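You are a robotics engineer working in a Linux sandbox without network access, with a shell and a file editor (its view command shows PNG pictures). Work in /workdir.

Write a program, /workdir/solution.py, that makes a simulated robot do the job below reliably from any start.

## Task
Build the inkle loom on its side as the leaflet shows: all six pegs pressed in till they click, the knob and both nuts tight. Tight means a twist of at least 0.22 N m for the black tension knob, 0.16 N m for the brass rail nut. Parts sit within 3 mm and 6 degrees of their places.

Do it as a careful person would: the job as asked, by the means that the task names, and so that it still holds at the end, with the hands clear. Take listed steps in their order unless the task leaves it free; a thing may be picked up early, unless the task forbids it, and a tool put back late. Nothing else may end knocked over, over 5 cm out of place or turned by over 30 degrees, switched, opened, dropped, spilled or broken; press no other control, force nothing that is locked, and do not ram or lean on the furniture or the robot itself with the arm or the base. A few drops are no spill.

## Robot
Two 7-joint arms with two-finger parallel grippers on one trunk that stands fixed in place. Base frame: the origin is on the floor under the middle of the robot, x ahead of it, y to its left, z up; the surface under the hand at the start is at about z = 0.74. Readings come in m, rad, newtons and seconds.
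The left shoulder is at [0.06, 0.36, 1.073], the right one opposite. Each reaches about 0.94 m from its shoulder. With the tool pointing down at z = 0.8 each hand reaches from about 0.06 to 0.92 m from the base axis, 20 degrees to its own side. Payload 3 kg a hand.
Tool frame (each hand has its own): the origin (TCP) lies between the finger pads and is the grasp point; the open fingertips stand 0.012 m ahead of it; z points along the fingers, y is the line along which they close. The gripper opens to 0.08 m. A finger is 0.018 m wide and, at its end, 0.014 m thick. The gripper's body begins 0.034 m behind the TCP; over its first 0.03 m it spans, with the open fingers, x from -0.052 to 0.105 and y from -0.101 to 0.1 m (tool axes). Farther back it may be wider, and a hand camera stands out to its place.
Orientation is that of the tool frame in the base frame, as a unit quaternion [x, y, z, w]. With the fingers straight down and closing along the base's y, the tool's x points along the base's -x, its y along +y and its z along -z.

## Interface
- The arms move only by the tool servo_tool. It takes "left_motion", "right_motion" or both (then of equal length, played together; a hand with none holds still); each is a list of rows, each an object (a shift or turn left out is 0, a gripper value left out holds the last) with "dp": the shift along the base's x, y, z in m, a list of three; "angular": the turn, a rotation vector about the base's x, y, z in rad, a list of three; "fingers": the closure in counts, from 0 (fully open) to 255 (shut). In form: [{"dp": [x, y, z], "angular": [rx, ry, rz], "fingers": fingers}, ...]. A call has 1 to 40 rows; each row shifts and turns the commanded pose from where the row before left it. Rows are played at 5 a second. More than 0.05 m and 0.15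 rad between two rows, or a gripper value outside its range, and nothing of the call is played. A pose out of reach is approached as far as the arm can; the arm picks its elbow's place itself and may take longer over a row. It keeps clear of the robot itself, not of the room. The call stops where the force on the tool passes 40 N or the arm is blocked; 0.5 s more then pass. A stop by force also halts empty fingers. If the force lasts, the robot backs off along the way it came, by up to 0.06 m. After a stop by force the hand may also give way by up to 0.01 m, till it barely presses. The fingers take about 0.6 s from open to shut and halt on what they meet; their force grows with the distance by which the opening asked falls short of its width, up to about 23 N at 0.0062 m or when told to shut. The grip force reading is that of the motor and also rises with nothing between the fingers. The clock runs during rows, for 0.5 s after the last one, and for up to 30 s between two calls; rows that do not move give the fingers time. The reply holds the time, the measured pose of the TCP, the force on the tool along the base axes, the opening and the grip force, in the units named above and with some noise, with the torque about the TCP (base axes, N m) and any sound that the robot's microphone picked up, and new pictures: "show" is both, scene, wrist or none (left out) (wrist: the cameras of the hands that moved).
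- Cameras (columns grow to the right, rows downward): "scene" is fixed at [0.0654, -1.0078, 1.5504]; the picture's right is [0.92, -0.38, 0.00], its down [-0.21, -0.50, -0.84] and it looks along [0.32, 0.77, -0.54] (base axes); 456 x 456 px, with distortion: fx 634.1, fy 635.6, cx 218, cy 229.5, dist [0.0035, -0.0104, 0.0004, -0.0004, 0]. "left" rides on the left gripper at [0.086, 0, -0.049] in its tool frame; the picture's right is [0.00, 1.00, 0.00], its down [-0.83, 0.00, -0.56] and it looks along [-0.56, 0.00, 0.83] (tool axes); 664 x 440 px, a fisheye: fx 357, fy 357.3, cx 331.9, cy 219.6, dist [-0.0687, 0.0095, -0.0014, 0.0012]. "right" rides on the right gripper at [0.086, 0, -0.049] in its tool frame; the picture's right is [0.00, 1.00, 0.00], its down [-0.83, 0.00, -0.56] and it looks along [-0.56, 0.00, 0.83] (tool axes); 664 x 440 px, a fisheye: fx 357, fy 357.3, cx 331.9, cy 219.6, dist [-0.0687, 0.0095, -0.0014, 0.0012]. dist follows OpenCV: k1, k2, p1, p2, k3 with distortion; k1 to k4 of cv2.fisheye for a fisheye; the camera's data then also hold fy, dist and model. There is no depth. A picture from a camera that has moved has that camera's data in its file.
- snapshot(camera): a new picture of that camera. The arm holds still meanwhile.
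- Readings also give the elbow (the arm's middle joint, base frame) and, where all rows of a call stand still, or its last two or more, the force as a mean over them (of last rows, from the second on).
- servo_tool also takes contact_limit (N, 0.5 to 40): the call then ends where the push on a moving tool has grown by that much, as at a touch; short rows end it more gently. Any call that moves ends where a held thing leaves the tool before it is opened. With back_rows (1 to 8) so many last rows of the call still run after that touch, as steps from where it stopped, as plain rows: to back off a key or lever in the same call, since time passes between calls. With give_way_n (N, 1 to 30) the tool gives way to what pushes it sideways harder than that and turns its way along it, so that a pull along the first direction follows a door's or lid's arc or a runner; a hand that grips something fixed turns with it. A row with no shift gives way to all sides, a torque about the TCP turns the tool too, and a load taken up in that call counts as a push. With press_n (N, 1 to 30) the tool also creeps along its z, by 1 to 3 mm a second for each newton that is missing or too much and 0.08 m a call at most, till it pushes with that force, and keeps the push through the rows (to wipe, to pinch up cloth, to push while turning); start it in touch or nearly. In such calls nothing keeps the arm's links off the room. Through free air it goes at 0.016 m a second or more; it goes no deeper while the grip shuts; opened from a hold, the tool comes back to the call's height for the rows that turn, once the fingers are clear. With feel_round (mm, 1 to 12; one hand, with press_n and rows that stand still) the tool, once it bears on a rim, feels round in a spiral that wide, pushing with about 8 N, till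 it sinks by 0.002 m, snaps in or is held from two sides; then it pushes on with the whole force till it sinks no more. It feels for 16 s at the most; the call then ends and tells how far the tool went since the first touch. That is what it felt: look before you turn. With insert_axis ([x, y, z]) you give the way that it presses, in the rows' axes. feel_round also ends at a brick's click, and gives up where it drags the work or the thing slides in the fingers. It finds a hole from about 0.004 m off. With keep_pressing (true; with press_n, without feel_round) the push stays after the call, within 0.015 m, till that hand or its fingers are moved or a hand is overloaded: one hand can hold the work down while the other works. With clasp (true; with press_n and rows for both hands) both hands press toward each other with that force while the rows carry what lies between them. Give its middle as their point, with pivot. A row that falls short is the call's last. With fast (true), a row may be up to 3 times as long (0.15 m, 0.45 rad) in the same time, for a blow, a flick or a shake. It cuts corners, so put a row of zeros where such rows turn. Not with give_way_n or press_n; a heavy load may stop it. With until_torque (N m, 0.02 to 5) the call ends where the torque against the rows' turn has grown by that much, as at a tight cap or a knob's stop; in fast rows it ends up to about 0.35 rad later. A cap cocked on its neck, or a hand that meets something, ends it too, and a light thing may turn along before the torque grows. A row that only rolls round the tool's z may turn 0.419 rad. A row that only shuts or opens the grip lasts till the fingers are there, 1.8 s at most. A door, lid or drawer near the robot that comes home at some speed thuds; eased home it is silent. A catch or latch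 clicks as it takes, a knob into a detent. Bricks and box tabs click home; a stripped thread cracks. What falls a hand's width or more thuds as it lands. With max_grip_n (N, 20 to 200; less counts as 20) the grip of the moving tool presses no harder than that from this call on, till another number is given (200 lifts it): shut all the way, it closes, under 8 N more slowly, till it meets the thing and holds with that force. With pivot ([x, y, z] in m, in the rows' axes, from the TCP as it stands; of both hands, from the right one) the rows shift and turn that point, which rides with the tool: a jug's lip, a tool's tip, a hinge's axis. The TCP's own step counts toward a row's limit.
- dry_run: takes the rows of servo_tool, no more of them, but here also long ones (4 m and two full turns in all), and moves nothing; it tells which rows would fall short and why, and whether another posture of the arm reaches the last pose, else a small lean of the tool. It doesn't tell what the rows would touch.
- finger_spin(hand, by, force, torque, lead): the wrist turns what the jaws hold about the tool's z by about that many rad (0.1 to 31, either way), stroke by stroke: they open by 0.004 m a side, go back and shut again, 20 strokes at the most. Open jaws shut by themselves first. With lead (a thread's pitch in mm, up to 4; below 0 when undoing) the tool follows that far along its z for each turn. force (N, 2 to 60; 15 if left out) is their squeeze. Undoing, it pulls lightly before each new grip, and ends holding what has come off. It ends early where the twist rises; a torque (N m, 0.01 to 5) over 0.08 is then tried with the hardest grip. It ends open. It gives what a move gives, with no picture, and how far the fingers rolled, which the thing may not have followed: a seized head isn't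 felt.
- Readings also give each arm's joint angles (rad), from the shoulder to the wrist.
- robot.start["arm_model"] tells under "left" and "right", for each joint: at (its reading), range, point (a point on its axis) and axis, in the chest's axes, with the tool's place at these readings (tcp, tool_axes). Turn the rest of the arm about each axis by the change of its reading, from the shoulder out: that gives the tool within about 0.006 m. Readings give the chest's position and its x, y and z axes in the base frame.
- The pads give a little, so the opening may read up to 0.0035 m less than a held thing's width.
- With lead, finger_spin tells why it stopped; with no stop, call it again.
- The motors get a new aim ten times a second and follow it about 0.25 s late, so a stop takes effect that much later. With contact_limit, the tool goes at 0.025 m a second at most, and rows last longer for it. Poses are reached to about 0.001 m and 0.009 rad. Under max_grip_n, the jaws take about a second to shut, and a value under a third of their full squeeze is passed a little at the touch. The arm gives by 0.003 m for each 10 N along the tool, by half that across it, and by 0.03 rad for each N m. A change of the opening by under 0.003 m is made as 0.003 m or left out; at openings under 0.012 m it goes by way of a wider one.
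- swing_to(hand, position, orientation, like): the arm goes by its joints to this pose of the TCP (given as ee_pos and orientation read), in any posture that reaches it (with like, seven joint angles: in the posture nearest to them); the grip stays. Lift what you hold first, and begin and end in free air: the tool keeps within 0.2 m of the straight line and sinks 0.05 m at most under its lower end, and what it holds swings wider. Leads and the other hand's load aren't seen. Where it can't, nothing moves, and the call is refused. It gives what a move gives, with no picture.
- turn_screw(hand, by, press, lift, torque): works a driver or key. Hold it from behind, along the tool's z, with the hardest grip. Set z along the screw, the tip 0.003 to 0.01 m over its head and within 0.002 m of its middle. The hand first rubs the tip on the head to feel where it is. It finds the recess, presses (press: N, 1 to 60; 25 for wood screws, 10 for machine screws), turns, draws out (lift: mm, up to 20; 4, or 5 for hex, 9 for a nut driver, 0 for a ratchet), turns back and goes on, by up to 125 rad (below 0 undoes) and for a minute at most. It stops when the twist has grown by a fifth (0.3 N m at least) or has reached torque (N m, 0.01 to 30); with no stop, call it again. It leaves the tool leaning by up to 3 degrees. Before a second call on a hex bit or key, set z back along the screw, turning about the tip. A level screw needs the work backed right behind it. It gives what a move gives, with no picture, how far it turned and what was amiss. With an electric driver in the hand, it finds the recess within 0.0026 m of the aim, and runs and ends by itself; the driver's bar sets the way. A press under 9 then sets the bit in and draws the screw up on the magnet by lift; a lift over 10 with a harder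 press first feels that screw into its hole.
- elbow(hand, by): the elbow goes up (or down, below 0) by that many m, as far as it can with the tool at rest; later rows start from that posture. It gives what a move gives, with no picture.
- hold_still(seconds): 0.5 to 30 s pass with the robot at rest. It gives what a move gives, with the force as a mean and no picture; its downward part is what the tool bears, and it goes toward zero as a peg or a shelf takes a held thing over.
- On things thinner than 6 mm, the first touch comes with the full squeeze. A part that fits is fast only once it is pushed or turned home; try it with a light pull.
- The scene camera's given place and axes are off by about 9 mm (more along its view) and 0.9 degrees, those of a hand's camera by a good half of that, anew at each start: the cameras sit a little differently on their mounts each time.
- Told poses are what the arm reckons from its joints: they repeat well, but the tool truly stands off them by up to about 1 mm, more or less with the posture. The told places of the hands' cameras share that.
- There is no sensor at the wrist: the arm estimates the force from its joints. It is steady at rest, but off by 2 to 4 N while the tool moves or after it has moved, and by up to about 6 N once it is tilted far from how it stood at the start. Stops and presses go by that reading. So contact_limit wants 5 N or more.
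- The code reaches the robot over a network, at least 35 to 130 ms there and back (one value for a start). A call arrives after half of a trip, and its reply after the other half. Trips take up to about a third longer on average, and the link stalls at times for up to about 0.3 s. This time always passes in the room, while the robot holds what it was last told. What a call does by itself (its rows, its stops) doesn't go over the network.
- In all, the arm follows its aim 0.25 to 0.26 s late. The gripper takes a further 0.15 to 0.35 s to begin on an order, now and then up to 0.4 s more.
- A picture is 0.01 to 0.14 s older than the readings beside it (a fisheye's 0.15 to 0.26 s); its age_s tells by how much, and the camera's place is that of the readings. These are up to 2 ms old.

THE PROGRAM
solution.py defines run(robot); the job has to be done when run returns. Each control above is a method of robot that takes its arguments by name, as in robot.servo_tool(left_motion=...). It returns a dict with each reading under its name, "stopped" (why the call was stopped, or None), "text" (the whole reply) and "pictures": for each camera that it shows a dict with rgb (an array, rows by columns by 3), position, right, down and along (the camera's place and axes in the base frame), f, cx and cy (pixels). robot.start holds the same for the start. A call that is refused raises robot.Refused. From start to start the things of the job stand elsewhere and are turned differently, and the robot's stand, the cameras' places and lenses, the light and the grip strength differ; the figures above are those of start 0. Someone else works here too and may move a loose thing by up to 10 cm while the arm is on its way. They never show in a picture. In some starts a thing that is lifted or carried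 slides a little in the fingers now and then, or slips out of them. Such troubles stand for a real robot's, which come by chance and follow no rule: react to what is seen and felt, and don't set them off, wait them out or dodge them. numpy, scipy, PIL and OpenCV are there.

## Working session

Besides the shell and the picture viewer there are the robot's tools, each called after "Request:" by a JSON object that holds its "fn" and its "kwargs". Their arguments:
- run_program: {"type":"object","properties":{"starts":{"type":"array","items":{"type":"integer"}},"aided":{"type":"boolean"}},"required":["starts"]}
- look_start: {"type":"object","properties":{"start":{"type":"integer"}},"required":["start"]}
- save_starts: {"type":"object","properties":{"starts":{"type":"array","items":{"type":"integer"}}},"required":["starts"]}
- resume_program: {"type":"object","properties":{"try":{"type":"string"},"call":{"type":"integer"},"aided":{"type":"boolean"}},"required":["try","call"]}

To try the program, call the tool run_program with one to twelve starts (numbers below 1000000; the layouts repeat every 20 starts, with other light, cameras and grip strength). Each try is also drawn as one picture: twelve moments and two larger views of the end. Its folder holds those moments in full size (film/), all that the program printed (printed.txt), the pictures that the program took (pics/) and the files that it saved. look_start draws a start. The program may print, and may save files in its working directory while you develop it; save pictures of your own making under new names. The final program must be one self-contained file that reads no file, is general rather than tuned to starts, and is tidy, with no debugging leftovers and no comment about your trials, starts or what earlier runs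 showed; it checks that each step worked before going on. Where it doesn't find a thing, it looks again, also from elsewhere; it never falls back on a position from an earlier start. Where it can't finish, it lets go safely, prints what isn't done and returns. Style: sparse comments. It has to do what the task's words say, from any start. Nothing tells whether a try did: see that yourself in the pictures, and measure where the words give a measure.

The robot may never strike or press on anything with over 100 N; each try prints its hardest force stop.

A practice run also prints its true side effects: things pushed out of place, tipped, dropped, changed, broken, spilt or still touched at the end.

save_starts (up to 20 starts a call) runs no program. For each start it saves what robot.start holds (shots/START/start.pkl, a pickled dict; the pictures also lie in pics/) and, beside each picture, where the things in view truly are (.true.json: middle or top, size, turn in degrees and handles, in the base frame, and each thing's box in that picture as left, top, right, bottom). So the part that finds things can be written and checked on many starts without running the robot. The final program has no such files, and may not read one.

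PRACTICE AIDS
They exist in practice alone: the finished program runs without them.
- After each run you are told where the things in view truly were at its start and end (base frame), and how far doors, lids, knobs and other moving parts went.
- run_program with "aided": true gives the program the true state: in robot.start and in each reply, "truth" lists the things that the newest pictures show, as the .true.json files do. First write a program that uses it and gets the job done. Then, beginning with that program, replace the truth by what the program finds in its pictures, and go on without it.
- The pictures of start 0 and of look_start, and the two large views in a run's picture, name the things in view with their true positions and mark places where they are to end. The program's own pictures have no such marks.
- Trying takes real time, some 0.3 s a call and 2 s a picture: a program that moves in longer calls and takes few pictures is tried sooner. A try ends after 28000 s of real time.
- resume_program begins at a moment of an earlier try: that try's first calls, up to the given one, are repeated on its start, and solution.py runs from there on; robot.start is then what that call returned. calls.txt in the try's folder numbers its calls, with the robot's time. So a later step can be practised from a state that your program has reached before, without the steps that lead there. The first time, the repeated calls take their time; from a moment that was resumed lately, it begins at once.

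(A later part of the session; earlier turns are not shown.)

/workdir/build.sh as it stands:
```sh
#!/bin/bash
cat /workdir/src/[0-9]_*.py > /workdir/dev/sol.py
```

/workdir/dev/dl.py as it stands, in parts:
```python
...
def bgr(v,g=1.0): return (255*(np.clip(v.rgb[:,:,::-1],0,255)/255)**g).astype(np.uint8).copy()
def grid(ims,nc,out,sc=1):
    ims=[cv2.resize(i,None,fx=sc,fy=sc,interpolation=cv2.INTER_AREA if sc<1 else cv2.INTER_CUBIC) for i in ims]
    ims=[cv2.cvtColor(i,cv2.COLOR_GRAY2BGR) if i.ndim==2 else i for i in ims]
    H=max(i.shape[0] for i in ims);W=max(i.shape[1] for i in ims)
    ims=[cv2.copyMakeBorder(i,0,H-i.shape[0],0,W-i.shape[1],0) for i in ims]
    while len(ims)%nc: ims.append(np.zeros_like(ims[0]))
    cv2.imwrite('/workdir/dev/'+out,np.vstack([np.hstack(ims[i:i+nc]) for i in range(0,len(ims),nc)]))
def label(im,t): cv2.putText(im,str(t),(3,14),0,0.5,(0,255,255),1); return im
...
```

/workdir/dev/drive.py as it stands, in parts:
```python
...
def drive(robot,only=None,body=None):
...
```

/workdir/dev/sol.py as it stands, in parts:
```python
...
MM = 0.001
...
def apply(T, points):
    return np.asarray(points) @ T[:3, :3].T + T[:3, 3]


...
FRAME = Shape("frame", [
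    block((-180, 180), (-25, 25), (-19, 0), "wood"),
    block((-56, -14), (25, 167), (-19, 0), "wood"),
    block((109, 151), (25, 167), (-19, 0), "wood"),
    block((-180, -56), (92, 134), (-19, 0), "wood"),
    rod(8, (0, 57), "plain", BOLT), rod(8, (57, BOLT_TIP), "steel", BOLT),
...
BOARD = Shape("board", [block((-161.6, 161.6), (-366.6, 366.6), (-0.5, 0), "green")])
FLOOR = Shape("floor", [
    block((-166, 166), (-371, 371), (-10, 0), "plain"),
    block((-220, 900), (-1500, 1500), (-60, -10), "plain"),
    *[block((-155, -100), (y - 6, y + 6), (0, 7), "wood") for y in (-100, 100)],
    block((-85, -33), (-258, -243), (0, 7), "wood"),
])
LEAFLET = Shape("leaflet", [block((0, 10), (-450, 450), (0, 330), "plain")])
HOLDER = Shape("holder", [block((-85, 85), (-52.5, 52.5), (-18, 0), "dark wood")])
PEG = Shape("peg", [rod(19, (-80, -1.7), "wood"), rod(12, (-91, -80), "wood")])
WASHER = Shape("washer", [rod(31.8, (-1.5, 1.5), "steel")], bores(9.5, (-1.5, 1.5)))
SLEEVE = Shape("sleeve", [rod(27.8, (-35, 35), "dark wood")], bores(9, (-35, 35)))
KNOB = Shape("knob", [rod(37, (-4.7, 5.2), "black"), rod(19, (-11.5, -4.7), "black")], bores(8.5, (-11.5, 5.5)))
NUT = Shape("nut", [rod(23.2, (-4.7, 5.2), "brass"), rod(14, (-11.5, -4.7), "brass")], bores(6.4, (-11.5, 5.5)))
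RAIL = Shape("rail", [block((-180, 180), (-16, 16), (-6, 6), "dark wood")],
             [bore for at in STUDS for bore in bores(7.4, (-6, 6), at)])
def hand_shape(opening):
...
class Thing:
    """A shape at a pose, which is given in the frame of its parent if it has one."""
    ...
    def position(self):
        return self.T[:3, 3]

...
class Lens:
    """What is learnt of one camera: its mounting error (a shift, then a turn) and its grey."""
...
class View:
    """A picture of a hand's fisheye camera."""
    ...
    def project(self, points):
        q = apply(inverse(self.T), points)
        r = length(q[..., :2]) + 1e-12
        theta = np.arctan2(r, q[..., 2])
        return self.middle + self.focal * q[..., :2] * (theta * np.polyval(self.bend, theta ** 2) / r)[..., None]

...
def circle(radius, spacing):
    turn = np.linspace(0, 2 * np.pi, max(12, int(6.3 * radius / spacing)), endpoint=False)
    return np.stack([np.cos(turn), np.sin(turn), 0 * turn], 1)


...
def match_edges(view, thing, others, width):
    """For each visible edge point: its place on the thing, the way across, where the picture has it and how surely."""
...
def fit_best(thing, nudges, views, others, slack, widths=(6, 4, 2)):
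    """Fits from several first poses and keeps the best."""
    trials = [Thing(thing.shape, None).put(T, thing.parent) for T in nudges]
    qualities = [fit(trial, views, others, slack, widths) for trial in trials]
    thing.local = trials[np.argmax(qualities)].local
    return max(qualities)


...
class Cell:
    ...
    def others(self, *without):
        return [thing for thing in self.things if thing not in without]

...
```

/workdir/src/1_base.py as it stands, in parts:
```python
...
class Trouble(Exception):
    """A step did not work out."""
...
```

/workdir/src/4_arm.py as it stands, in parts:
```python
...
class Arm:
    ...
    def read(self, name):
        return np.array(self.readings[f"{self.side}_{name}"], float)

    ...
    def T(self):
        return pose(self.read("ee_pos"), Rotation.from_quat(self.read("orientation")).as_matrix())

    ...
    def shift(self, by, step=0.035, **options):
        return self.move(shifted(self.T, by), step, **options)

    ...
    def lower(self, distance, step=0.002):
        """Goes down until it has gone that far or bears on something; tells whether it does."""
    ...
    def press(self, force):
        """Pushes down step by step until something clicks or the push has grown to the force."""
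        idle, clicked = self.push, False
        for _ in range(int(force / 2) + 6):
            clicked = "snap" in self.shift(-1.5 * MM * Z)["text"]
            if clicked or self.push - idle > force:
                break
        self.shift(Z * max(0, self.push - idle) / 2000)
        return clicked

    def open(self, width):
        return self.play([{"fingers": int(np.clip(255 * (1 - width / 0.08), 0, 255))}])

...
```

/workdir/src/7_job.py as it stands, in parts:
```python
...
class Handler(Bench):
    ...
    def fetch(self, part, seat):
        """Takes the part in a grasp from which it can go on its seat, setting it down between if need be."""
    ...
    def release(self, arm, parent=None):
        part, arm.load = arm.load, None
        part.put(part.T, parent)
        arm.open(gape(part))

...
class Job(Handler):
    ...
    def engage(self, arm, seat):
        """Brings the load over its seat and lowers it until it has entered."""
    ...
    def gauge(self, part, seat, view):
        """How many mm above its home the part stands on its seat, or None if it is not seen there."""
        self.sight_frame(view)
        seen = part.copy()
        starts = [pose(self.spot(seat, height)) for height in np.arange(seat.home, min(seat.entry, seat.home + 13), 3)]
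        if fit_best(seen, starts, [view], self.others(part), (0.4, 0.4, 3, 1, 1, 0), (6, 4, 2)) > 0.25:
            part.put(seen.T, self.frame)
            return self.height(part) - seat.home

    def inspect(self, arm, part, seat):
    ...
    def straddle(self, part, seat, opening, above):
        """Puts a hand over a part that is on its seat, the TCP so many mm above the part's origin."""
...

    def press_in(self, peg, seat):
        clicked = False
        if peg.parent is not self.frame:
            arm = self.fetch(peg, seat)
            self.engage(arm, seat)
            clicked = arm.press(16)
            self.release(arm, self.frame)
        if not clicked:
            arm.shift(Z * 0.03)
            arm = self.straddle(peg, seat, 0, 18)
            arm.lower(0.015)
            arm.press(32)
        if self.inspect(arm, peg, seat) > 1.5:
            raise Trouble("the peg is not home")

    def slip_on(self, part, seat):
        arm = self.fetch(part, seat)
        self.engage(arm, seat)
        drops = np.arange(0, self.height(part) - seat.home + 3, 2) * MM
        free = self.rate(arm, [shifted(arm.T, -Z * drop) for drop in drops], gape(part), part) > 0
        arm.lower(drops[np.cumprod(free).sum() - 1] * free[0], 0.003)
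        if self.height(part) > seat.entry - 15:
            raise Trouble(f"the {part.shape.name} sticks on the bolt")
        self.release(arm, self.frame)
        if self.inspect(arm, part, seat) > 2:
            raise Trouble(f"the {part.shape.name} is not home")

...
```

Request:
{"fn": "run_program", "kwargs": {"starts": [0,1], "aided": true}}

```text
start 0: the program ran to its end; ended at 364 s after 339 calls; force stops 0; side effects: none; picture: runs/018_start0/film.png
truly, at the start (base frame, m): loom frame middle [0.542, 0.001, 0.812], turned 90.0 degrees; steel loom washer middle [0.473, -0.293, 0.758], turned -90.0 degrees; dark tension sleeve middle [0.619, -0.256, 0.785], turned 100.0 degrees; dark side rail middle [0.403, -0.043, 0.763], turned -90.0 degrees; warp peg middle [0.483, 0.282, 0.801], turned -90.0 degrees; warp peg middle [0.483, 0.227, 0.801], turned -90.0 degrees; warp peg middle [0.543, 0.282, 0.801], turned -90.0 degrees; warp peg middle [0.543, 0.227, 0.801], turned -90.0 degrees; warp peg middle [0.603, 0.282, 0.801], turned -90.0 degrees; warp peg middle [0.603, 0.227, 0.801], turned -90.0 degrees; black tension knob middle [0.48, -0.378, 0.758], turned -90.0 degrees; brass rail nut middle [0.549, -0.395, 0.758], turned -108.0 degrees; brass rail nut middle [0.657, -0.328, 0.758], turned -97.0 degrees; warp peg holder middle [0.543, 0.254, 0.759], turned -90.0 degrees; loom leaflet middle [0.863, 0.049, 0.873], turned -86.0 degrees; green project board middle [0.533, -0.043, 0.748], turned -90.0 degrees
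truly, at the end (base frame, m): loom frame middle [0.542, 0.001, 0.812], turned 90.0 degrees; steel loom washer middle [0.473, -0.293, 0.758], turned -90.0 degrees; dark tension sleeve middle [0.619, -0.256, 0.785], turned 100.0 degrees; dark side rail middle [0.403, -0.043, 0.763], turned -90.0 degrees; warp peg middle [0.531, -0.034, 0.804], turned -135.0 degrees; warp peg middle [0.613, -0.033, 0.804], turned -135.0 degrees; warp peg middle [0.531, 0.13, 0.803], turned 75.0 degrees; warp peg middle [0.613, 0.067, 0.803], turned -136.0 degrees; warp peg middle [0.603, 0.282, 0.801], turned -90.0 degrees; warp peg middle [0.468, -0.035, 0.803], turned -135.0 degrees; black tension knob middle [0.48, -0.378, 0.758], turned -90.0 degrees; brass rail nut middle [0.549, -0.395, 0.758], turned -108.0 degrees; brass rail nut middle [0.657, -0.328, 0.758], turned -97.0 degrees; green project board middle [0.533, -0.043, 0.748], turned -90.0 degrees; loom leaflet middle [0.863, 0.049, 0.873], turned -86.0 degrees; swift arm middle [0.63, 0.692, 0.748], turned -90.0 degrees
Trying again: the peg is not home
 line 1287, in attempt
    return step(*arguments)
  File "/workdir/dev/drive.py", line 46, in f
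    r=orig(self,*a,**k)
  File "/workdir/dev/sol.py", line 1229, in press_in
    arm.shift(Z * 0.03)
    ^^^
UnboundLocalError: cannot access local variable 'arm' where it is not associated with a value

start 1: the program ran to its end; ended at 354 s after 340 calls; force stops 0; side effects: none; picture: runs/018_start1/film.png
truly, at the start (base frame, m): loom frame middle [0.595, 0.075, 0.812], turned -90.0 degrees; steel loom washer middle [0.5, -0.175, 0.758], turned -90.0 degrees; dark tension sleeve middle [0.479, -0.279, 0.785], turned -62.0 degrees; dark side rail middle [0.429, 0.075, 0.763], turned -90.0 degrees; warp peg middle [0.509, 0.4, 0.801], turned -90.0 degrees; warp peg middle [0.509, 0.345, 0.801], turned -90.0 degrees; warp peg middle [0.569, 0.4, 0.801], turned -90.0 degrees; warp peg middle [0.569, 0.345, 0.801], turned -90.0 degrees; warp peg middle [0.629, 0.4, 0.801], turned -90.0 degrees; warp peg middle [0.629, 0.345, 0.801], turned -90.0 degrees; black tension knob middle [0.638, -0.161, 0.758], turned 97.0 degrees; brass rail nut middle [0.662, -0.227, 0.758], turned 104.0 degrees; brass rail nut middle [0.627, -0.294, 0.758], turned -167.0 degrees; green project board middle [0.559, 0.075, 0.748], turned -90.0 degrees; warp peg holder middle [0.569, 0.372, 0.759], turned -90.0 degrees; loom leaflet middle [0.886, 0.031, 0.873], turned -102.0 degrees
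truly, at the end (base frame, m): loom frame middle [0.595, 0.075, 0.812], turned -90.0 degrees; steel loom washer middle [0.5, -0.175, 0.758], turned -90.0 degrees; dark tension sleeve middle [0.479, -0.279, 0.785], turned -62.0 degrees; dark side rail middle [0.429, 0.075, 0.763], turned -90.0 degrees; warp peg middle [0.67, 0.11, 0.803], turned 45.0 degrees; warp peg middle [0.67, -0.055, 0.803], turned 75.0 degrees; warp peg middle [0.525, 0.01, 0.804], turned 75.0 degrees; warp peg middle [0.607, -0.056, 0.803], turned -150.0 degrees; warp peg middle [0.629, 0.4, 0.801], turned -90.0 degrees; warp peg middle [0.606, 0.109, 0.803], turned -135.0 degrees; black tension knob middle [0.638, -0.161, 0.758], turned 97.0 degrees; brass rail nut middle [0.662, -0.227, 0.758], turned 104.0 degrees; brass rail nut middle [0.627, -0.294, 0.758], turned -167.0 degrees; green project board middle [0.559, 0.075, 0.748], turned -90.0 degrees; warp peg holder middle [0.569, 0.372, 0.759], turned -90.0 degrees
Trying again: the peg is not home
 line 1287, in attempt
    return step(*arguments)
  File "/workdir/dev/drive.py", line 46, in f
    r=orig(self,*a,**k)
  File "/workdir/dev/sol.py", line 1229, in press_in
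    arm.shift(Z * 0.03)
    ^^^
UnboundLocalError: cannot access local variable 'arm' where it is not associated with a value
```

```bash
cd /workdir; wc -l dev/sol.py; cut -c1-170 runs/018_start0/log.txt | head -75; echo ...; grep -A40 "press_in" runs/018_start0/log.txt | tail -60 | cut -c1-150 | grep -v "^  File\|^    r"
```

```text
1301 dev/sol.py
survey [#0 p0 t0]
 match board [#8 p1 t7]
  fit board q0.48 moved [-3.4 -7.2 -0. ] turn [-0.   0.   0.1]  p1
  -> True
 match frame [#8 p1 t7]
  fit frame q0.41 moved [ 1.9 -1.2  1.2] turn [ 0.   0.  -1.3] err[-0.1 -3.1  0.7] tilt 0.0/0 p1
  -> True
 calibrate right [#13 p2 t13]
  fit frame q0.70 moved [ 1.   2.8 -0.7] turn [-0.  -0.  -0.3] err[0.8 0.1 0. ] tilt 0.0/0 p7
  q frame 0.73
  q frame 0.70
  q frame 0.66
  q frame 0.68
  q frame 0.75
 calibrate left [#48 p8 t49]
  fit frame q0.70 moved [ 0.1 -0.9 -0.2] turn [-0. -0.  0.] err[ 0.9 -0.8 -0.2] tilt 0.0/0 p13
  q frame 0.75
  q frame 0.68
  q frame 0.64
  q frame 0.71
  q frame 0.72
 match board [#75 p13 t75]
  fit board q0.79 moved [ 3.6 -1.6 -1.1] turn [ 0.   0.  -0.1]  p13
  -> True
 match holder [#75 p13 t75]
  fit holder q0.77 moved [-1.   4.6  0.5] turn [-0.   0.  -0.2] err[ 1.  -0.4  0.5] tilt 0.0/0 p13
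  -> True
 match rail [#75 p13 t75]
  fit rail q0.59 moved [-0.5  1.9 -0.3] turn [ 0.   0.  -0.1] err[ 0.5 -0.1  0.7] tilt 0.0/0 p13
  -> True
press_in peg (-35, 0) [#75 p13 t75]
 fetch peg (-35, 0) [#75 p13 t75]
  pick peg right yaw0.79 pitch0.00 lean-0.00 local[-0.  0. -6.] m1.58 [#75 p13 t75]
   fit peg q0.74 moved [-0.1  0.8 -0. ] turn [0. 0. 0.] err[0.8 0.2 1. ] tilt 0.0/0 p15
   q peg 0.62
   q peg 0.83
 engage right (-35, 0) [#104 p15 t112]
  fit_best peg q0.65 moved [-0.1  0.2  0.9] turn [-0.7 -0.6] err[0.9 1.  0.9] tilt 0.9/1 p16
  fit frame q0.73 moved [-0.2  1.2  0.8] turn [ 0. -0.  0.] err[0.8 0.4 0.6] tilt 0.0/0 p16
   #119 servo_tool right [614.5 -32.9 850.1] F [-0.2, -1.1, -1.2] Tz 0.13 w 0.0178 stopped in row 6 (right hand): touch
   #120 servo_tool right [614.8 -32.8 849.8] F [-0.1, -1.0, -1.2] Tz 0.15 w 0.0178 stopped in row 2 (right hand): touch
 press 16 [#120 p16 t131]
   #121 servo_tool right [614.4 -32.6 849.8] F [0.9, -1.8, 1.8] Tz 0.14 w 0.0178 
   #122 servo_tool right [614.6 -32.4 848.7] F [-0.2, -0.9, 3.4] Tz 0.11 w 0.0178 
   #123 servo_tool right [614.7 -32.4 848.2] F [-1.2, -1.0, 6.3] Tz 0.08 w 0.0178 
   #124 servo_tool right [614.7 -32.7 847.3] F [-1.0, 0.6, 7.9] Tz 0.08 w 0.0178 
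   #125 servo_tool right [615.1 -32.2 846.8] F [-1.4, -0.4, 10.0] Tz 0.06 w 0.0178 
   #126 servo_tool right [615.  -32.3 846.4] F [-2.1, -0.3, 11.6] Tz 0.08 w 0.0178 
   #127 servo_tool right [614.8 -32.1 846. ] F [-0.9, -1.2, 14.1] Tz 0.1 w 0.0178 
   #128 servo_tool right [615.6 -32.1 843.1] F [-0.2, -1.4, 10.0] Tz 0.14 w 0.0178  heard: snap
   #129 servo_tool right [614.7 -32.4 843.2] F [2.0, -0.4, 0.6] Tz 0.05 w 0.0178 
  -> True
 gauge peg (-35, 0) [#133 p17 t141]
  fit frame q0.74 moved [ 0.1 -0.2 -0.2] turn [ 0. -0.  0.] err[0.8 0.2 0.4] tilt 0.0/0 p17
  fit_best peg q0.71 moved [-0.7 -0.1 -0.3] turn [0.2 0.6] err[1.2 0.1 0.3] tilt 0.7/1 p17
  -> -0.114
press_in peg (65, 0) [#133 p17 t141]
 fetch peg (65, 0) [#133 p17 t141]
  pick peg right yaw1.57 pitch0.00 lean-0.00 local[-0. -0. -6.] m1.32 [#133 p17 t141]
   fit peg q0.76 moved [-0.1  1.   0.2] turn [ 0. -0.  0.] err[0.7 0.1 1.2] tilt 0.0/0 p19
   q peg 0.77
   q peg 0.76
 engage right (65, 0) [#155 p19 t164]
  fit_best peg q0.66 moved [ 0.2 -0.1  1. ] turn [-0.5 -1. ] err[1.3 0.9 1.3] tilt 1.1/1 p20
  fit frame q0.80 moved [ 0.1  0.2 -0.1] turn [-0. -0.  0.] err[0.9 0.3 0.3] tilt 0.0/0 p20
   #164 servo_tool right [613.4  67.4 848.3] F [0.2, -0.1, -3.4] Tz 0.08 w 0.0181 stopped in row 6 (right hand): touch
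 press 16 [#165 p20 t177]
   #166 servo_tool right [613.5  67.5 848.3] F [-0.9, -0.8, 3.6] Tz 0.09 w 0.0181 
   #167 servo_tool right [613.7  67.8 847.9] F [-1.0, -0.6, 4.8] Tz 0.09 w 0.0181 
   #168 servo_tool right [614.2  68.5 847.2] F [-0.7, -0.7, 7.7] Tz 0.12 w 0.0181 
   #169 servo_tool right [614.2  68.5 847.1] F [-0.9, -0.3, 8.3] Tz 0.12 w 0.0181 
   #170 servo_tool right [614.5  68.6 846.2] F [-0.9, 0.1, 10.1] Tz 0.18 w 0.0181 
   #171 servo_tool right [614.4  69.1 846.1] F [0.3, -0.6, 10.6] Tz 0.19 w 0.0181 
   #172 servo_tool right [614.5  68.9 843.2] F [0.8, -1.1, 9.2] Tz 0.21 w 0.0181 
   #173 servo_tool right [614.8  68.8 842.2] F [-0.3, 0.2, 10.3] Tz 0.24 w 0.0181  heard: snap
...
   #274 servo_tool left [469.6 -35.  847.4] F [1.1, 2.6, 6.7] Tz 0.1 w 0.0178 
   #275 servo_tool left [469.5 -35.  846.9] F [0.7, 2.8, 8.9] Tz 0.07 w 0.0178 
   #276 servo_tool left [469.6 -35.4 846.3] F [0.7, 2.5, 11.2] Tz 0.06 w 0.0178 
   #277 servo_tool left [469.9 -35.7 845.8] F [0.5, 2.6, 13.1] Tz 0.04 w 0.0178 
   #278 servo_tool left [469.8 -35.9 842.1] F [1.4, 2.4, 10.5] Tz 0.04 w 0.0178  heard: snap
   #279 servo_tool left [469.3 -35.5 842.1] F [3.3, 0.7, -0.1] Tz 0.04 w 0.0178 
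  -> True
 gauge peg (-35, 145) [#283 p29 t299]
  fit frame q0.71 moved [-0.   0.1  0.1] turn [ 0. -0. -0.] err[ 0.6 -0.8 -0.2] tilt 0.0/0 p29
  fit_best peg q0.52 moved [-0.4  0.   0.8] turn [0.6 0. ] err[ 0.6 -0.7  1.1] tilt 0.6/1 p29
  -> 0.296
press_in peg (130, 82) [#283 p29 t299]
 fetch peg (130, 82) [#283 p29 t299]
  pick peg left yaw-2.88 pitch0.00 lean-0.00 local[ 0. -0. -6.] m1.49 [#283 p29 t299]
   fit peg q0.55 moved [-0.1  0.3 -0.1] turn [ 0.  0. -0.] err[ 1.  -0.5  0.9] tilt 0.0/0 p31
   q peg 0.66
   q peg 0.46
 engage left (130, 82) [#305 p31 t322]
  fit_best peg q0.41 moved [-0.1  0.2  1.1] turn [-1.5  0.8] err[-0.4 -0.2  1.9] tilt 1.7/0 p32
  fit frame q0.73 moved [-0.2  0.1 -0.1] turn [-0. -0. -0.] err[ 0.4 -0.6 -0.2] tilt 0.0/0 p32
   #316 servo_tool left [530.4 129.8 850.3] F [2.3, -0.6, -3.3] Tz 0.08 w 0.0178 stopped in row 6 (left hand): touch
   #317 servo_tool left [530.7 129.6 848.8] F [2.7, -0.5, -5.3] Tz 0.06 w 0.0178 stopped in row 3 (left hand): touch
 press 16 [#318 p32 t342]
   #319 servo_tool left [531.4 129.4 848. ] F [1.6, -0.3, 2.7] Tz 0.07 w 0.0178 
   #320 servo_tool left [531.2 129.5 847.5] F [2.0, 0.1, 3.7] Tz 0.06 w 0.0178 
   #321 servo_tool left [531.3 129.3 847.1] F [1.9, 0.2, 5.5] Tz 0.07 w 0.0178 
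   #322 servo_tool left [531.7 129.1 846.6] F [1.8, 0.2, 7.7] Tz 0.09 w 0.0178 
   #323 servo_tool left [532.6 128.8 845.6] F [1.8, -0.7, 10.2] Tz 0.09 w 0.0178 
   #324 servo_tool left [533.  129.1 845.4] F [1.7, -1.5, 12.7] Tz 0.08 w 0.0178 
   #325 servo_tool left [532.3 129.1 842.2] F [1.9, -0.7, 10.2] Tz 0.06 w 0.0178  heard: snap
   #326 servo_tool left [531.2 129.3 842.4] F [3.6, -2.7, 0.1] Tz 0.08 w 0.0178 
  -> True
 gauge peg (130, 82) [#330 p33 t351]
  fit frame q0.71 moved [-0.2  0.1  0.2] turn [-0. -0.  0.] err[ 0.2 -0.5 -0.1] tilt 0.0/0 p33
  fit_best peg q0.31 moved [-0.8  1.3  1. ] turn [-0.2  0.5] err[-0.4  0.3  2.7] tilt 0.5/2 p33
  -> 1.750
 TROUBLE the peg is not home [#330 p33]
recover [#330 p33 t351]
 find_plate frame [#330 p33 t351]
  match frame [#339 p34 t363]
   fit frame q0.70 moved [ 2.9 -1.6  0.3] turn [-0.  -0.  -1.7] err[ 0.9  0.  -0.2] tilt 0.0/0 p34
   -> True
press_in peg (130, 82) [#339 p34 t363]
Traceback (most recent call last):
UnboundLocalError: cannot access local variable 'arm' where it is not associated with a value

END real 377 s cpu 10 s calls 339 pics 34
```

```bash
cd /workdir; wc -l src/*; python - <<'E'
p='src/7_job.py'; s=open(p).read()
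a=s.index("    def press_in("); b=s.index("    def slip_on(")
s=s[:a]+'''    def press_in(self, peg, seat):
        if peg.parent is not self.frame:
            arm = self.fetch(peg, seat)
            self.engage(arm, seat)
            clicked = arm.press(17)
            self.release(arm, self.frame)
            arm.shift(Z * 0.03)
            if clicked:
                return
        arm = self.straddle(peg, seat, 0, 18)
        arm.lower(0.015)
        arm.press(32)
        if self.inspect(arm, peg, seat) > 2:
            raise Trouble("the peg is not home")

'''+s[b:]
s=s.replace('''        if fit_best(seen, starts, [view], self.others(part), (0.4, 0.4, 3, 1, 1, 0), (6, 4, 2)) > 0.25:
''','''        slack = (1.5, 1.5, 3, 2, 2, 0) if part.shape is PEG else (0.4, 0.4, 3, 1, 1, 0)
        if fit_best(seen, starts, [view], self.others(part), slack, (6, 4, 2)) > 0.25:
''')
open(p,'w').write(s)
p='src/4_arm.py'; s=open(p).read()
s=s.replace('''        idle, clicked = self.push, False
        for _ in range(int(force / 2) + 6):
            clicked = "snap" in self.shift(-1.5 * MM * Z)["text"]
''','''        idle, clicked, start = self.push, False, self.T[:3, 3]
        for _ in range(int(force / 2) + 6):
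            clicked = "snap" in self.shift([*0.5 * (start - self.T[:3, 3])[:2], -2 * MM])["text"]
''')
open(p,'w').write(s)
E
./build.sh; cat > solution.py <<'E'
import sys; sys.path.insert(0,'/workdir/dev')
from drive import drive
def run(robot): drive(robot,only=(6,7,8))
E
```

```text
   80 src/1_base.py
  174 src/2_shapes.py
  350 src/3_vision.py
  158 src/4_arm.py
  100 src/5_cell.py
  121 src/6_bench.py
  318 src/7_job.py
 1301 total
```

Request:
{"fn": "run_program", "kwargs": {"starts": [0,4,13,11], "aided": true}}

```text
start 0: the program ran to its end; ended at 323 s after 259 calls; force stops 1, the hardest at 40 N; side effects: none; picture: runs/019_start0/film.png
truly, at the start (base frame, m): loom frame middle [0.542, 0.001, 0.812], turned 90.0 degrees; steel loom washer middle [0.473, -0.293, 0.758], turned -90.0 degrees; dark tension sleeve middle [0.619, -0.256, 0.785], turned 100.0 degrees; dark side rail middle [0.403, -0.043, 0.763], turned -90.0 degrees; warp peg middle [0.483, 0.282, 0.801], turned -90.0 degrees; warp peg middle [0.483, 0.227, 0.801], turned -90.0 degrees; warp peg middle [0.543, 0.282, 0.801], turned -90.0 degrees; warp peg middle [0.543, 0.227, 0.801], turned -90.0 degrees; warp peg middle [0.603, 0.282, 0.801], turned -90.0 degrees; warp peg middle [0.603, 0.227, 0.801], turned -90.0 degrees; black tension knob middle [0.48, -0.378, 0.758], turned -90.0 degrees; brass rail nut middle [0.549, -0.395, 0.758], turned -108.0 degrees; brass rail nut middle [0.657, -0.328, 0.758], turned -97.0 degrees; warp peg holder middle [0.543, 0.254, 0.759], turned -90.0 degrees; loom leaflet middle [0.863, 0.049, 0.873], turned -86.0 degrees; green project board middle [0.533, -0.043, 0.748], turned -90.0 degrees
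truly, at the end (base frame, m): loom frame middle [0.542, 0.001, 0.812], turned 90.0 degrees; steel loom washer middle [0.473, -0.292, 0.758], turned -90.0 degrees; dark tension sleeve middle [0.619, -0.256, 0.785], turned 100.0 degrees; dark side rail middle [0.403, -0.043, 0.763], turned -90.0 degrees; warp peg middle [0.483, 0.282, 0.801], turned -90.0 degrees; warp peg middle [0.483, 0.227, 0.801], turned -90.0 degrees; warp peg middle [0.543, 0.282, 0.801], turned -90.0 degrees; warp peg middle [0.543, 0.227, 0.801], turned -90.0 degrees; warp peg middle [0.603, 0.282, 0.801], turned -90.0 degrees; warp peg middle [0.603, 0.227, 0.801], turned -90.0 degrees; black tension knob middle [0.479, -0.378, 0.758], turned -90.0 degrees; brass rail nut middle [0.548, -0.395, 0.758], turned -108.0 degrees; brass rail nut middle [0.656, -0.328, 0.758], turned -97.0 degrees; green project board middle [0.533, -0.043, 0.748], turned -90.0 degrees
Trying again: the fingers missed the washer
Trying again: the fingers missed the washer
Trying again: the fingers missed the washer
Trying again: the left hand was stopped on its way
line 80, in drive
    try: (body or Job.build)(job)
         ~~~~~~~~~~~~~~~~~~~^^^^^
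  File "/workdir/dev/sol.py", line 1296, in build
    self.attempt(*step)
    ~~~~~~~~~~~~^^^^^^^
  File "/workdir/dev/sol.py", line 1291, in attempt
    raise Trouble("too many tries")
sol.Trouble: too many tries

start 4: the program ran to its end; ended at 326 s after 264 calls; force stops 1, the hardest at 40 N; side effects: lm board is still touched; picture: runs/019_start4/film.png
truly, at the start (base frame, m): loom frame middle [0.571, 0.127, 0.812], turned -90.0 degrees; steel loom washer middle [0.475, -0.123, 0.758], turned -90.0 degrees; dark tension sleeve middle [0.482, -0.287, 0.754], turned 179.0 degrees; dark side rail middle [0.385, -0.001, 0.762], turned 80.0 degrees; warp peg middle [0.485, 0.452, 0.801], turned -90.0 degrees; warp peg middle [0.485, 0.397, 0.801], turned -90.0 degrees; warp peg middle [0.545, 0.452, 0.801], turned -90.0 degrees; warp peg middle [0.545, 0.397, 0.801], turned -90.0 degrees; warp peg middle [0.605, 0.452, 0.801], turned -90.0 degrees; warp peg middle [0.605, 0.397, 0.801], turned -90.0 degrees; black tension knob middle [0.654, -0.212, 0.758], turned 119.0 degrees; brass rail nut middle [0.676, -0.147, 0.758], turned 100.0 degrees; brass rail nut middle [0.541, -0.157, 0.758], turned 88.0 degrees; warp peg holder middle [0.545, 0.424, 0.759], turned -90.0 degrees; loom leaflet middle [0.888, 0.129, 0.873], turned -92.0 degrees; green project board middle [0.535, 0.127, 0.748], turned -90.0 degrees
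truly, at the end (base frame, m): loom frame middle [0.571, 0.127, 0.812], turned -90.0 degrees; steel loom washer middle [0.476, -0.124, 0.758], turned -90.0 degrees; dark tension sleeve middle [0.482, -0.287, 0.754], turned 179.0 degrees; dark side rail middle [0.385, -0.002, 0.762], turned 80.0 degrees; warp peg middle [0.485, 0.451, 0.801], turned -90.0 degrees; warp peg middle [0.485, 0.396, 0.801], turned -90.0 degrees; warp peg middle [0.545, 0.451, 0.801], turned -90.0 degrees; warp peg middle [0.545, 0.397, 0.801], turned -90.0 degrees; warp peg middle [0.605, 0.452, 0.801], turned -90.0 degrees; warp peg middle [0.605, 0.397, 0.801], turned -90.0 degrees; black tension knob middle [0.655, -0.212, 0.758], turned 119.0 degrees; brass rail nut middle [0.676, -0.147, 0.758], turned 100.0 degrees; brass rail nut middle [0.541, -0.157, 0.758], turned 88.0 degrees; green project board middle [0.535, 0.127, 0.748], turned -90.0 degrees
Trying again: the fingers missed the washer
Trying again: the fingers missed the washer
Trying again: the fingers missed the washer
Trying again: the left hand was stopped on its way
line 80, in drive
    try: (body or Job.build)(job)
         ~~~~~~~~~~~~~~~~~~~^^^^^
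  File "/workdir/dev/sol.py", line 1296, in build
    self.attempt(*step)
    ~~~~~~~~~~~~^^^^^^^
  File "/workdir/dev/sol.py", line 1291, in attempt
    raise Trouble("too many tries")
sol.Trouble: too many tries

start 13: the program ran to its end; ended at 270 s after 236 calls; force stops 0; side effects: none; picture: runs/019_start13/film.png
truly, at the start (base frame, m): loom frame middle [0.571, -0.023, 0.812], turned -90.0 degrees; steel loom washer middle [0.475, -0.273, 0.758], turned -90.0 degrees; dark tension sleeve middle [0.661, -0.294, 0.785], turned 80.0 degrees; dark side rail middle [0.405, -0.023, 0.763], turned -90.0 degrees; warp peg middle [0.485, 0.302, 0.801], turned -90.0 degrees; warp peg middle [0.485, 0.247, 0.801], turned -90.0 degrees; warp peg middle [0.545, 0.302, 0.801], turned -90.0 degrees; warp peg middle [0.545, 0.247, 0.801], turned -90.0 degrees; warp peg middle [0.605, 0.302, 0.801], turned -90.0 degrees; warp peg middle [0.605, 0.247, 0.801], turned -90.0 degrees; black tension knob middle [0.519, -0.406, 0.753], turned 28.0 degrees; brass rail nut middle [0.642, -0.417, 0.752], turned -174.0 degrees; brass rail nut middle [0.531, -0.345, 0.758], turned -132.0 degrees; warp peg holder middle [0.545, 0.274, 0.759], turned -90.0 degrees; green project board middle [0.535, -0.023, 0.748], turned -90.0 degrees; loom leaflet middle [0.873, 0.058, 0.873], turned -85.0 degrees
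truly, at the end (base frame, m): loom frame middle [0.571, -0.023, 0.812], turned -90.0 degrees; steel loom washer middle [0.474, -0.272, 0.758], turned -90.0 degrees; dark tension sleeve middle [0.66, -0.294, 0.785], turned 80.0 degrees; dark side rail middle [0.405, -0.022, 0.763], turned -90.0 degrees; warp peg middle [0.485, 0.303, 0.801], turned -90.0 degrees; warp peg middle [0.485, 0.248, 0.801], turned -90.0 degrees; warp peg middle [0.545, 0.303, 0.801], turned -90.0 degrees; warp peg middle [0.545, 0.248, 0.801], turned -90.0 degrees; warp peg middle [0.605, 0.303, 0.801], turned -90.0 degrees; warp peg middle [0.605, 0.248, 0.801], turned -90.0 degrees; black tension knob middle [0.518, -0.406, 0.753], turned 28.0 degrees; brass rail nut middle [0.642, -0.417, 0.752], turned -174.0 degrees; brass rail nut middle [0.53, -0.344, 0.758], turned -132.0 degrees; green project board middle [0.535, -0.022, 0.748], turned -90.0 degrees; swift arm middle [0.63, 0.692, 0.748], turned -90.0 degrees
Trying again: the fingers missed the washer
Trying again: the fingers missed the washer
Trying again: the fingers missed the washer
Trying again: the fingers missed the washer
line 80, in drive
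    try: (body or Job.build)(job)
         ~~~~~~~~~~~~~~~~~~~^^^^^
  File "/workdir/dev/sol.py", line 1296, in build
    self.attempt(*step)
    ~~~~~~~~~~~~^^^^^^^
  File "/workdir/dev/sol.py", line 1291, in attempt
    raise Trouble("too many tries")
sol.Trouble: too many tries

start 11: the program ran to its end; ended at 237 s after 185 calls; force stops 1, the hardest at 40 N; side effects: none; picture: runs/019_start11/film.png
truly, at the start (base frame, m): loom frame middle [0.492, -0.076, 0.812], turned -87.0 degrees; steel loom washer middle [0.425, -0.323, 0.758], turned -90.0 degrees; dark tension sleeve middle [0.626, -0.165, 0.785], turned -106.0 degrees; dark side rail middle [0.315, -0.023, 0.754], turned -90.0 degrees; warp peg middle [0.435, 0.252, 0.801], turned -90.0 degrees; warp peg middle [0.435, 0.197, 0.801], turned -90.0 degrees; warp peg middle [0.495, 0.252, 0.801], turned -90.0 degrees; warp peg middle [0.495, 0.197, 0.801], turned -90.0 degrees; warp peg middle [0.555, 0.252, 0.801], turned -90.0 degrees; warp peg middle [0.555, 0.197, 0.801], turned -90.0 degrees; black tension knob middle [0.468, -0.458, 0.75], turned 4.0 degrees; brass rail nut middle [0.522, -0.346, 0.758], turned -164.0 degrees; brass rail nut middle [0.607, -0.415, 0.758], turned -155.0 degrees; loom leaflet middle [0.797, -0.109, 0.873], turned -91.0 degrees; warp peg holder middle [0.495, 0.225, 0.759], turned -90.0 degrees; green project board middle [0.485, -0.073, 0.748], turned -90.0 degrees
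truly, at the end (base frame, m): loom frame middle [0.492, -0.076, 0.812], turned -87.0 degrees; steel loom washer middle [0.522, -0.122, 0.751], turned 59.0 degrees; dark tension sleeve middle [0.626, -0.165, 0.785], turned -106.0 degrees; dark side rail middle [0.315, -0.023, 0.754], turned -90.0 degrees; warp peg middle [0.435, 0.252, 0.801], turned -90.0 degrees; warp peg middle [0.435, 0.197, 0.801], turned -90.0 degrees; warp peg middle [0.495, 0.252, 0.801], turned -90.0 degrees; warp peg middle [0.495, 0.197, 0.801], turned -90.0 degrees; warp peg middle [0.555, 0.252, 0.801], turned -90.0 degrees; warp peg middle [0.555, 0.197, 0.801], turned -90.0 degrees; black tension knob middle [0.468, -0.458, 0.75], turned 4.0 degrees; brass rail nut middle [0.522, -0.346, 0.758], turned -164.0 degrees; brass rail nut middle [0.607, -0.415, 0.758], turned -155.0 degrees; green project board middle [0.485, -0.073, 0.748], turned -90.0 degrees; loom leaflet middle [0.797, -0.109, 0.873], turned -91.0 degrees; swift arm middle [0.58, 0.642, 0.748], turned -90.0 degrees
Trying again: the left hand was stopped on its way
Trying again: the fingers can't get at the washer
Trying again: the fingers can't get at the washer
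Trying again: the fingers can't get at the washer
line 80, in drive
    try: (body or Job.build)(job)
         ~~~~~~~~~~~~~~~~~~~^^^^^
  File "/workdir/dev/sol.py", line 1296, in build
    self.attempt(*step)
    ~~~~~~~~~~~~^^^^^^^
  File "/workdir/dev/sol.py", line 1291, in attempt
    raise Trouble("too many tries")
sol.Trouble: too many tries
```

```bash
cd /workdir; cat > dev/lg.sh <<'E'
#!/bin/bash
# lg.sh run start [from-pattern] [lines]
f=/workdir/runs/$(printf %03d $1)_start$2/log.txt
awk -v p="${3:-^(press_in|slip_on|screw_on|hang_rail|mount_rail)}" '$0~p{on=1} on' $f | grep -v "^  File\|^    r=\|~~~\|^ *q \|gauge\|-> True" | sed 's/servo_tool //; s/stopped in row/row/; s/ (\(left\|right\) hand)//; s/\[#\([0-9]*\) p\([0-9]*\) t[0-9]*\]/#\1p\2/; s/  */ /2g; s/turn \[-*0\. *-*0\. *-*0\.\]//' | cut -c1-150 | head -${4:-60}
E
chmod +x dev/lg.sh; dev/lg.sh 19 0 "" 22; echo; dev/lg.sh 19 11 "" 40; grep -h "stopped in row.*40\|passed\|blocked" runs/019*/log.txt | cut -c1-200
```

```text
slip_on washer (-125, 113) #75p13
 fetch washer (-125, 113) #75p13
  find washer #75p13
   examine washer #75p13
    fit board q0.31 moved [ 0.3 -0.3 0. ]  p15
    recognise washer q0.51 [ 473.9 -293.2 758. ] err[ 0.9 -0.2 -0. ] tilt 0.0/0
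    recognise sleeve q0.65 [ 621.1 -256.1 763.5] err[ 2.1 -0.1 -21.5] tilt 0.0/0
    recognise nut q0.76 [ 550.2 -395.5 761. ] err[ 1.2 -0.5 -0. ] tilt 0.0/0
  pick washer left yaw-0.79 pitch0.00 lean-0.00 local[0. 0. 4.] m1.27 #89p15
   fit washer q0.60 moved [-0.1 -0.3 0.7] turn [ 0. -0. -0.] err[ 0.8 -0.4 0.7] tilt 0.0/0 p17
   TROUBLE the fingers missed the washer [#122 p17]
recover #122p17
 find_plate frame #122p17
  match frame #131p18
   fit frame q0.73 moved [ 2.7 -1.6 -0. ] turn [-0. -0. -1.7] err[ 0.7 -0. -0.5] tilt 0.0/0 p18
slip_on washer (-125, 113) #131p18
 fetch washer (-125, 113) #131p18
  find washer #131p18
   examine washer #131p18
    fit board q0.31 moved [-0.1 0.5 0. ]  p20
    recognise washer q0.53 [ 473.9 -292.8 758.5] err[0.9 0.2 0.5] tilt 0.0/0
    recognise nut q0.74 [ 549.3 -395.3 761.5] err[ 1.3 -0.3 0.5] tilt 0.0/0

slip_on washer (-125, 113) #75p13
 fetch washer (-125, 113) #75p13
  find washer #75p13
   examine washer #75p13
    fit board q0.39 moved [-1.3 -1.5 0. ] turn [-0. -0. 0.7] p15
    recognise washer q0.52 [ 425.6 -320.9 756.6] err[ 0.6 2.1 -1.4] tilt 0.0/0
    recognise nut q0.75 [ 524.1 -342.5 759.6] err[ 2.1 3.5 -1.4] tilt 0.0/0
  pick washer left yaw-2.62 pitch0.25 lean0.25 local[-2.1 0. 8.2] m1.05 #89p15
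   fit washer q0.64 moved [ 0.1 -0.4 0.7] turn [ 0. 0. -0.] err[ 0.7 1.7 -0.7] tilt 0.0/0 p17
  lay left (-125, 113) #117p17
   set_down left #117p17
     #129 left [ 521.5 -121.4 762.4] F [0.7, 0.8, 2.6] Tz 0.12 w 0.0305 row 7: touch
     #131 left [ 520.6 -121.1 762.1] F [0.1, -0.7, 1.7] Tz -0.08 w 0.0408 row 1: the force on the tool passed its limit a
    TROUBLE the left hand was stopped on its way [#131 p17]
recover #131p17
 find_plate frame #131p17
  match frame #140p18
slip_on washer (-125, 113) #140p18
 fetch washer (-125, 113) #140p18
  find washer #140p18
   examine washer #140p18
    fit board q0.36 moved [1.7 0. 0. ] turn [-0. -0. 0.2] p20
    recognise washer q0.55 [ 523.2 -118.9 749.5] err[ 1.2 3.1 -1.5] tilt 0.0/0
  TROUBLE the fingers can't get at the washer [#151 p20]
recover #151p20
 find_plate frame #151p20
  match frame #157p21
slip_on washer (-125, 113) #157p21
 fetch washer (-125, 113) #157p21
  find washer #157p21
   examine washer #157p21
    fit board q0.31 moved [1.8 0.1 0. ] turn [-0. -0. 0.1] p23
    recognise washer q0.55 [ 523.9 -118.7 750.2] err[ 1.9 3.3 -0.8] tilt 0.0/0
    recognise sleeve q0.75 [ 631.1 -159.1 783.7] err[ 5.1 5.9 -1.3] tilt 0.0/0
  TROUBLE the fingers can't get at the washer [#168 p23]
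recover #168p23
 find_plate frame #168p23
  match frame #174p24
slip_on washer (-125, 113) #174p24
 fetch washer (-125, 113) #174p24
    #259 servo_tool left [ 474.6 -292.7  762.5] F [-0.1, 0.4, -1.2] Tz 0.02 w 0.0397 stopped in row 1 (left hand): the force on the tool passed its limit a
     #131 servo_tool left [ 520.6 -121.1  762.1] F [0.1, -0.7, 1.7] Tz -0.08 w 0.0408 stopped in row 1 (left hand): the force on the tool passed its limit a
    #264 servo_tool left [ 476.5 -123.1  762.5] F [1.9, 0.2, 0.0] Tz -0.01 w 0.0411 stopped in row 1 (left hand): the force on the tool passed its limit a
```

```bash
cd /workdir; head -32 runs/019_start11/log.txt | cut -c1-150; cat > dev/rv.py <<'E'
from dl import *
import sol
SH={s.name:s for s in (FRAME,BOARD,FLOOR,LEAFLET,HOLDER,PEG,WASHER,SLEEVE,KNOB,NUT,RAIL)}
def load(run,start):
    d=pickle.load(open(f'/workdir/runs/{run:03d}_start{start}/views.pkl','rb')); lens={}
    for k,(e,g) in d['lens'].items(): lens[k]=Lens(); lens[k].error,lens[k].grey=e,g
    V={}
    for x in d['views']:
        v=View(x['picture'],Thing(hand_shape(x['opening']),x['T']),lens[x['side']]); v.truth=x['truth']; v.side=x['side']
        v.things=[Thing(SH[n],T) for n,T,held in x['things']]; v.held=[t for t,(n,T,h) in zip(v.things,x['things']) if h]; V[x['n']]=v
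    return V
def named(v,n): return [t for t in v.things if t.shape.name==n]
def over(v,nxt=None,names=None,g=0.8):
    im=bgr(v,g); things=(nxt or v).things
    for t in things:
        if t.shape.name in ('leaflet',) or (names and t.shape.name not in names) or t.position[2]<0.5: continue
        try: local,n,seen,w,kind=match_edges(v,t,[o for o in things if o is not t and o.shape.name not in('floor','leaflet')],2)
        except Exception as e: continue
        for u in v.project(apply(t.T,local)): cv2.circle(im,(int(u[0]*16),int(u[1]*16)),6,(0,0,255),-1,cv2.LINE_AA,4)
    return im
if __name__=='__main__':
    ims=[]
    for a in sys.argv[2:]:
        r,s,ns=a.split(':'); V=load(int(r),s)
        for n in map(int,ns.split(',')): ims.append(label(over(V[n],V.get(n+1) if sys.argv[1]=='next' else None) if sys.argv[1]!='raw' else bgr(V[n],0.8),f'{s} p{n}'))
    grid(ims,2 if len(ims)<=4 else 3,'a.png',1 if len(ims)<=4 else 0.75)
E
cd dev; python rv.py same 19:0:15,17 19:11:13,17
```

```text
survey [#0 p0 t0]
 match board [#8 p1 t8]
  fit board q0.45 moved [-7.2 -5.8  0. ] turn [ 0.   0.  -0.1]  p1
  -> True
 match frame [#8 p1 t8]
  fit frame q0.64 moved [ 0.5 -3.4 -1.2] turn [0.  0.  0.5] err[ 1.4  0.7 -1.7] tilt 0.0/0 p1
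  -> True
 calibrate right [#13 p2 t13]
  fit frame q0.64 moved [-2.2  0.2  0.5] turn [0.  0.  0.8] err[-0.8  1.8 -1.2] tilt 0.0/0 p7
  q frame 0.77
  q frame 0.78
  q frame 0.69
  q frame 0.52
  q frame 0.69
 calibrate left [#48 p8 t51]
  fit frame q0.63 moved [1.  1.3 0.4] turn [ 0.   0.  -0.6] err[ 0.3  2.4 -0.8] tilt 0.0/0 p13
  q frame 0.65
  q frame 0.58
  q frame 0.63
  q frame 0.59
  q frame 0.68
 match board [#75 p13 t78]
  fit board q0.59 moved [ 2.2 -1.2 -0.3] turn [-0. -0.  0.]  p13
  -> True
 match holder [#75 p13 t78]
  fit holder q0.84 moved [0.6 2.5 0. ] turn [-0.  -0.   0.2] err[-0.4  2.5  0. ] tilt 0.0/0 p13
  -> True
 match rail [#75 p13 t78]
  fit rail q0.37 moved [ 3.1  3.7 -0. ] turn [ 0.  -0.   1.2] err[ 8.1  5.7 10. ] tilt 0.0/35 p13
  -> True
slip_on washer (-125, 113) [#75 p13 t78]
 fetch washer (-125, 113) [#75 p13 t78]
```

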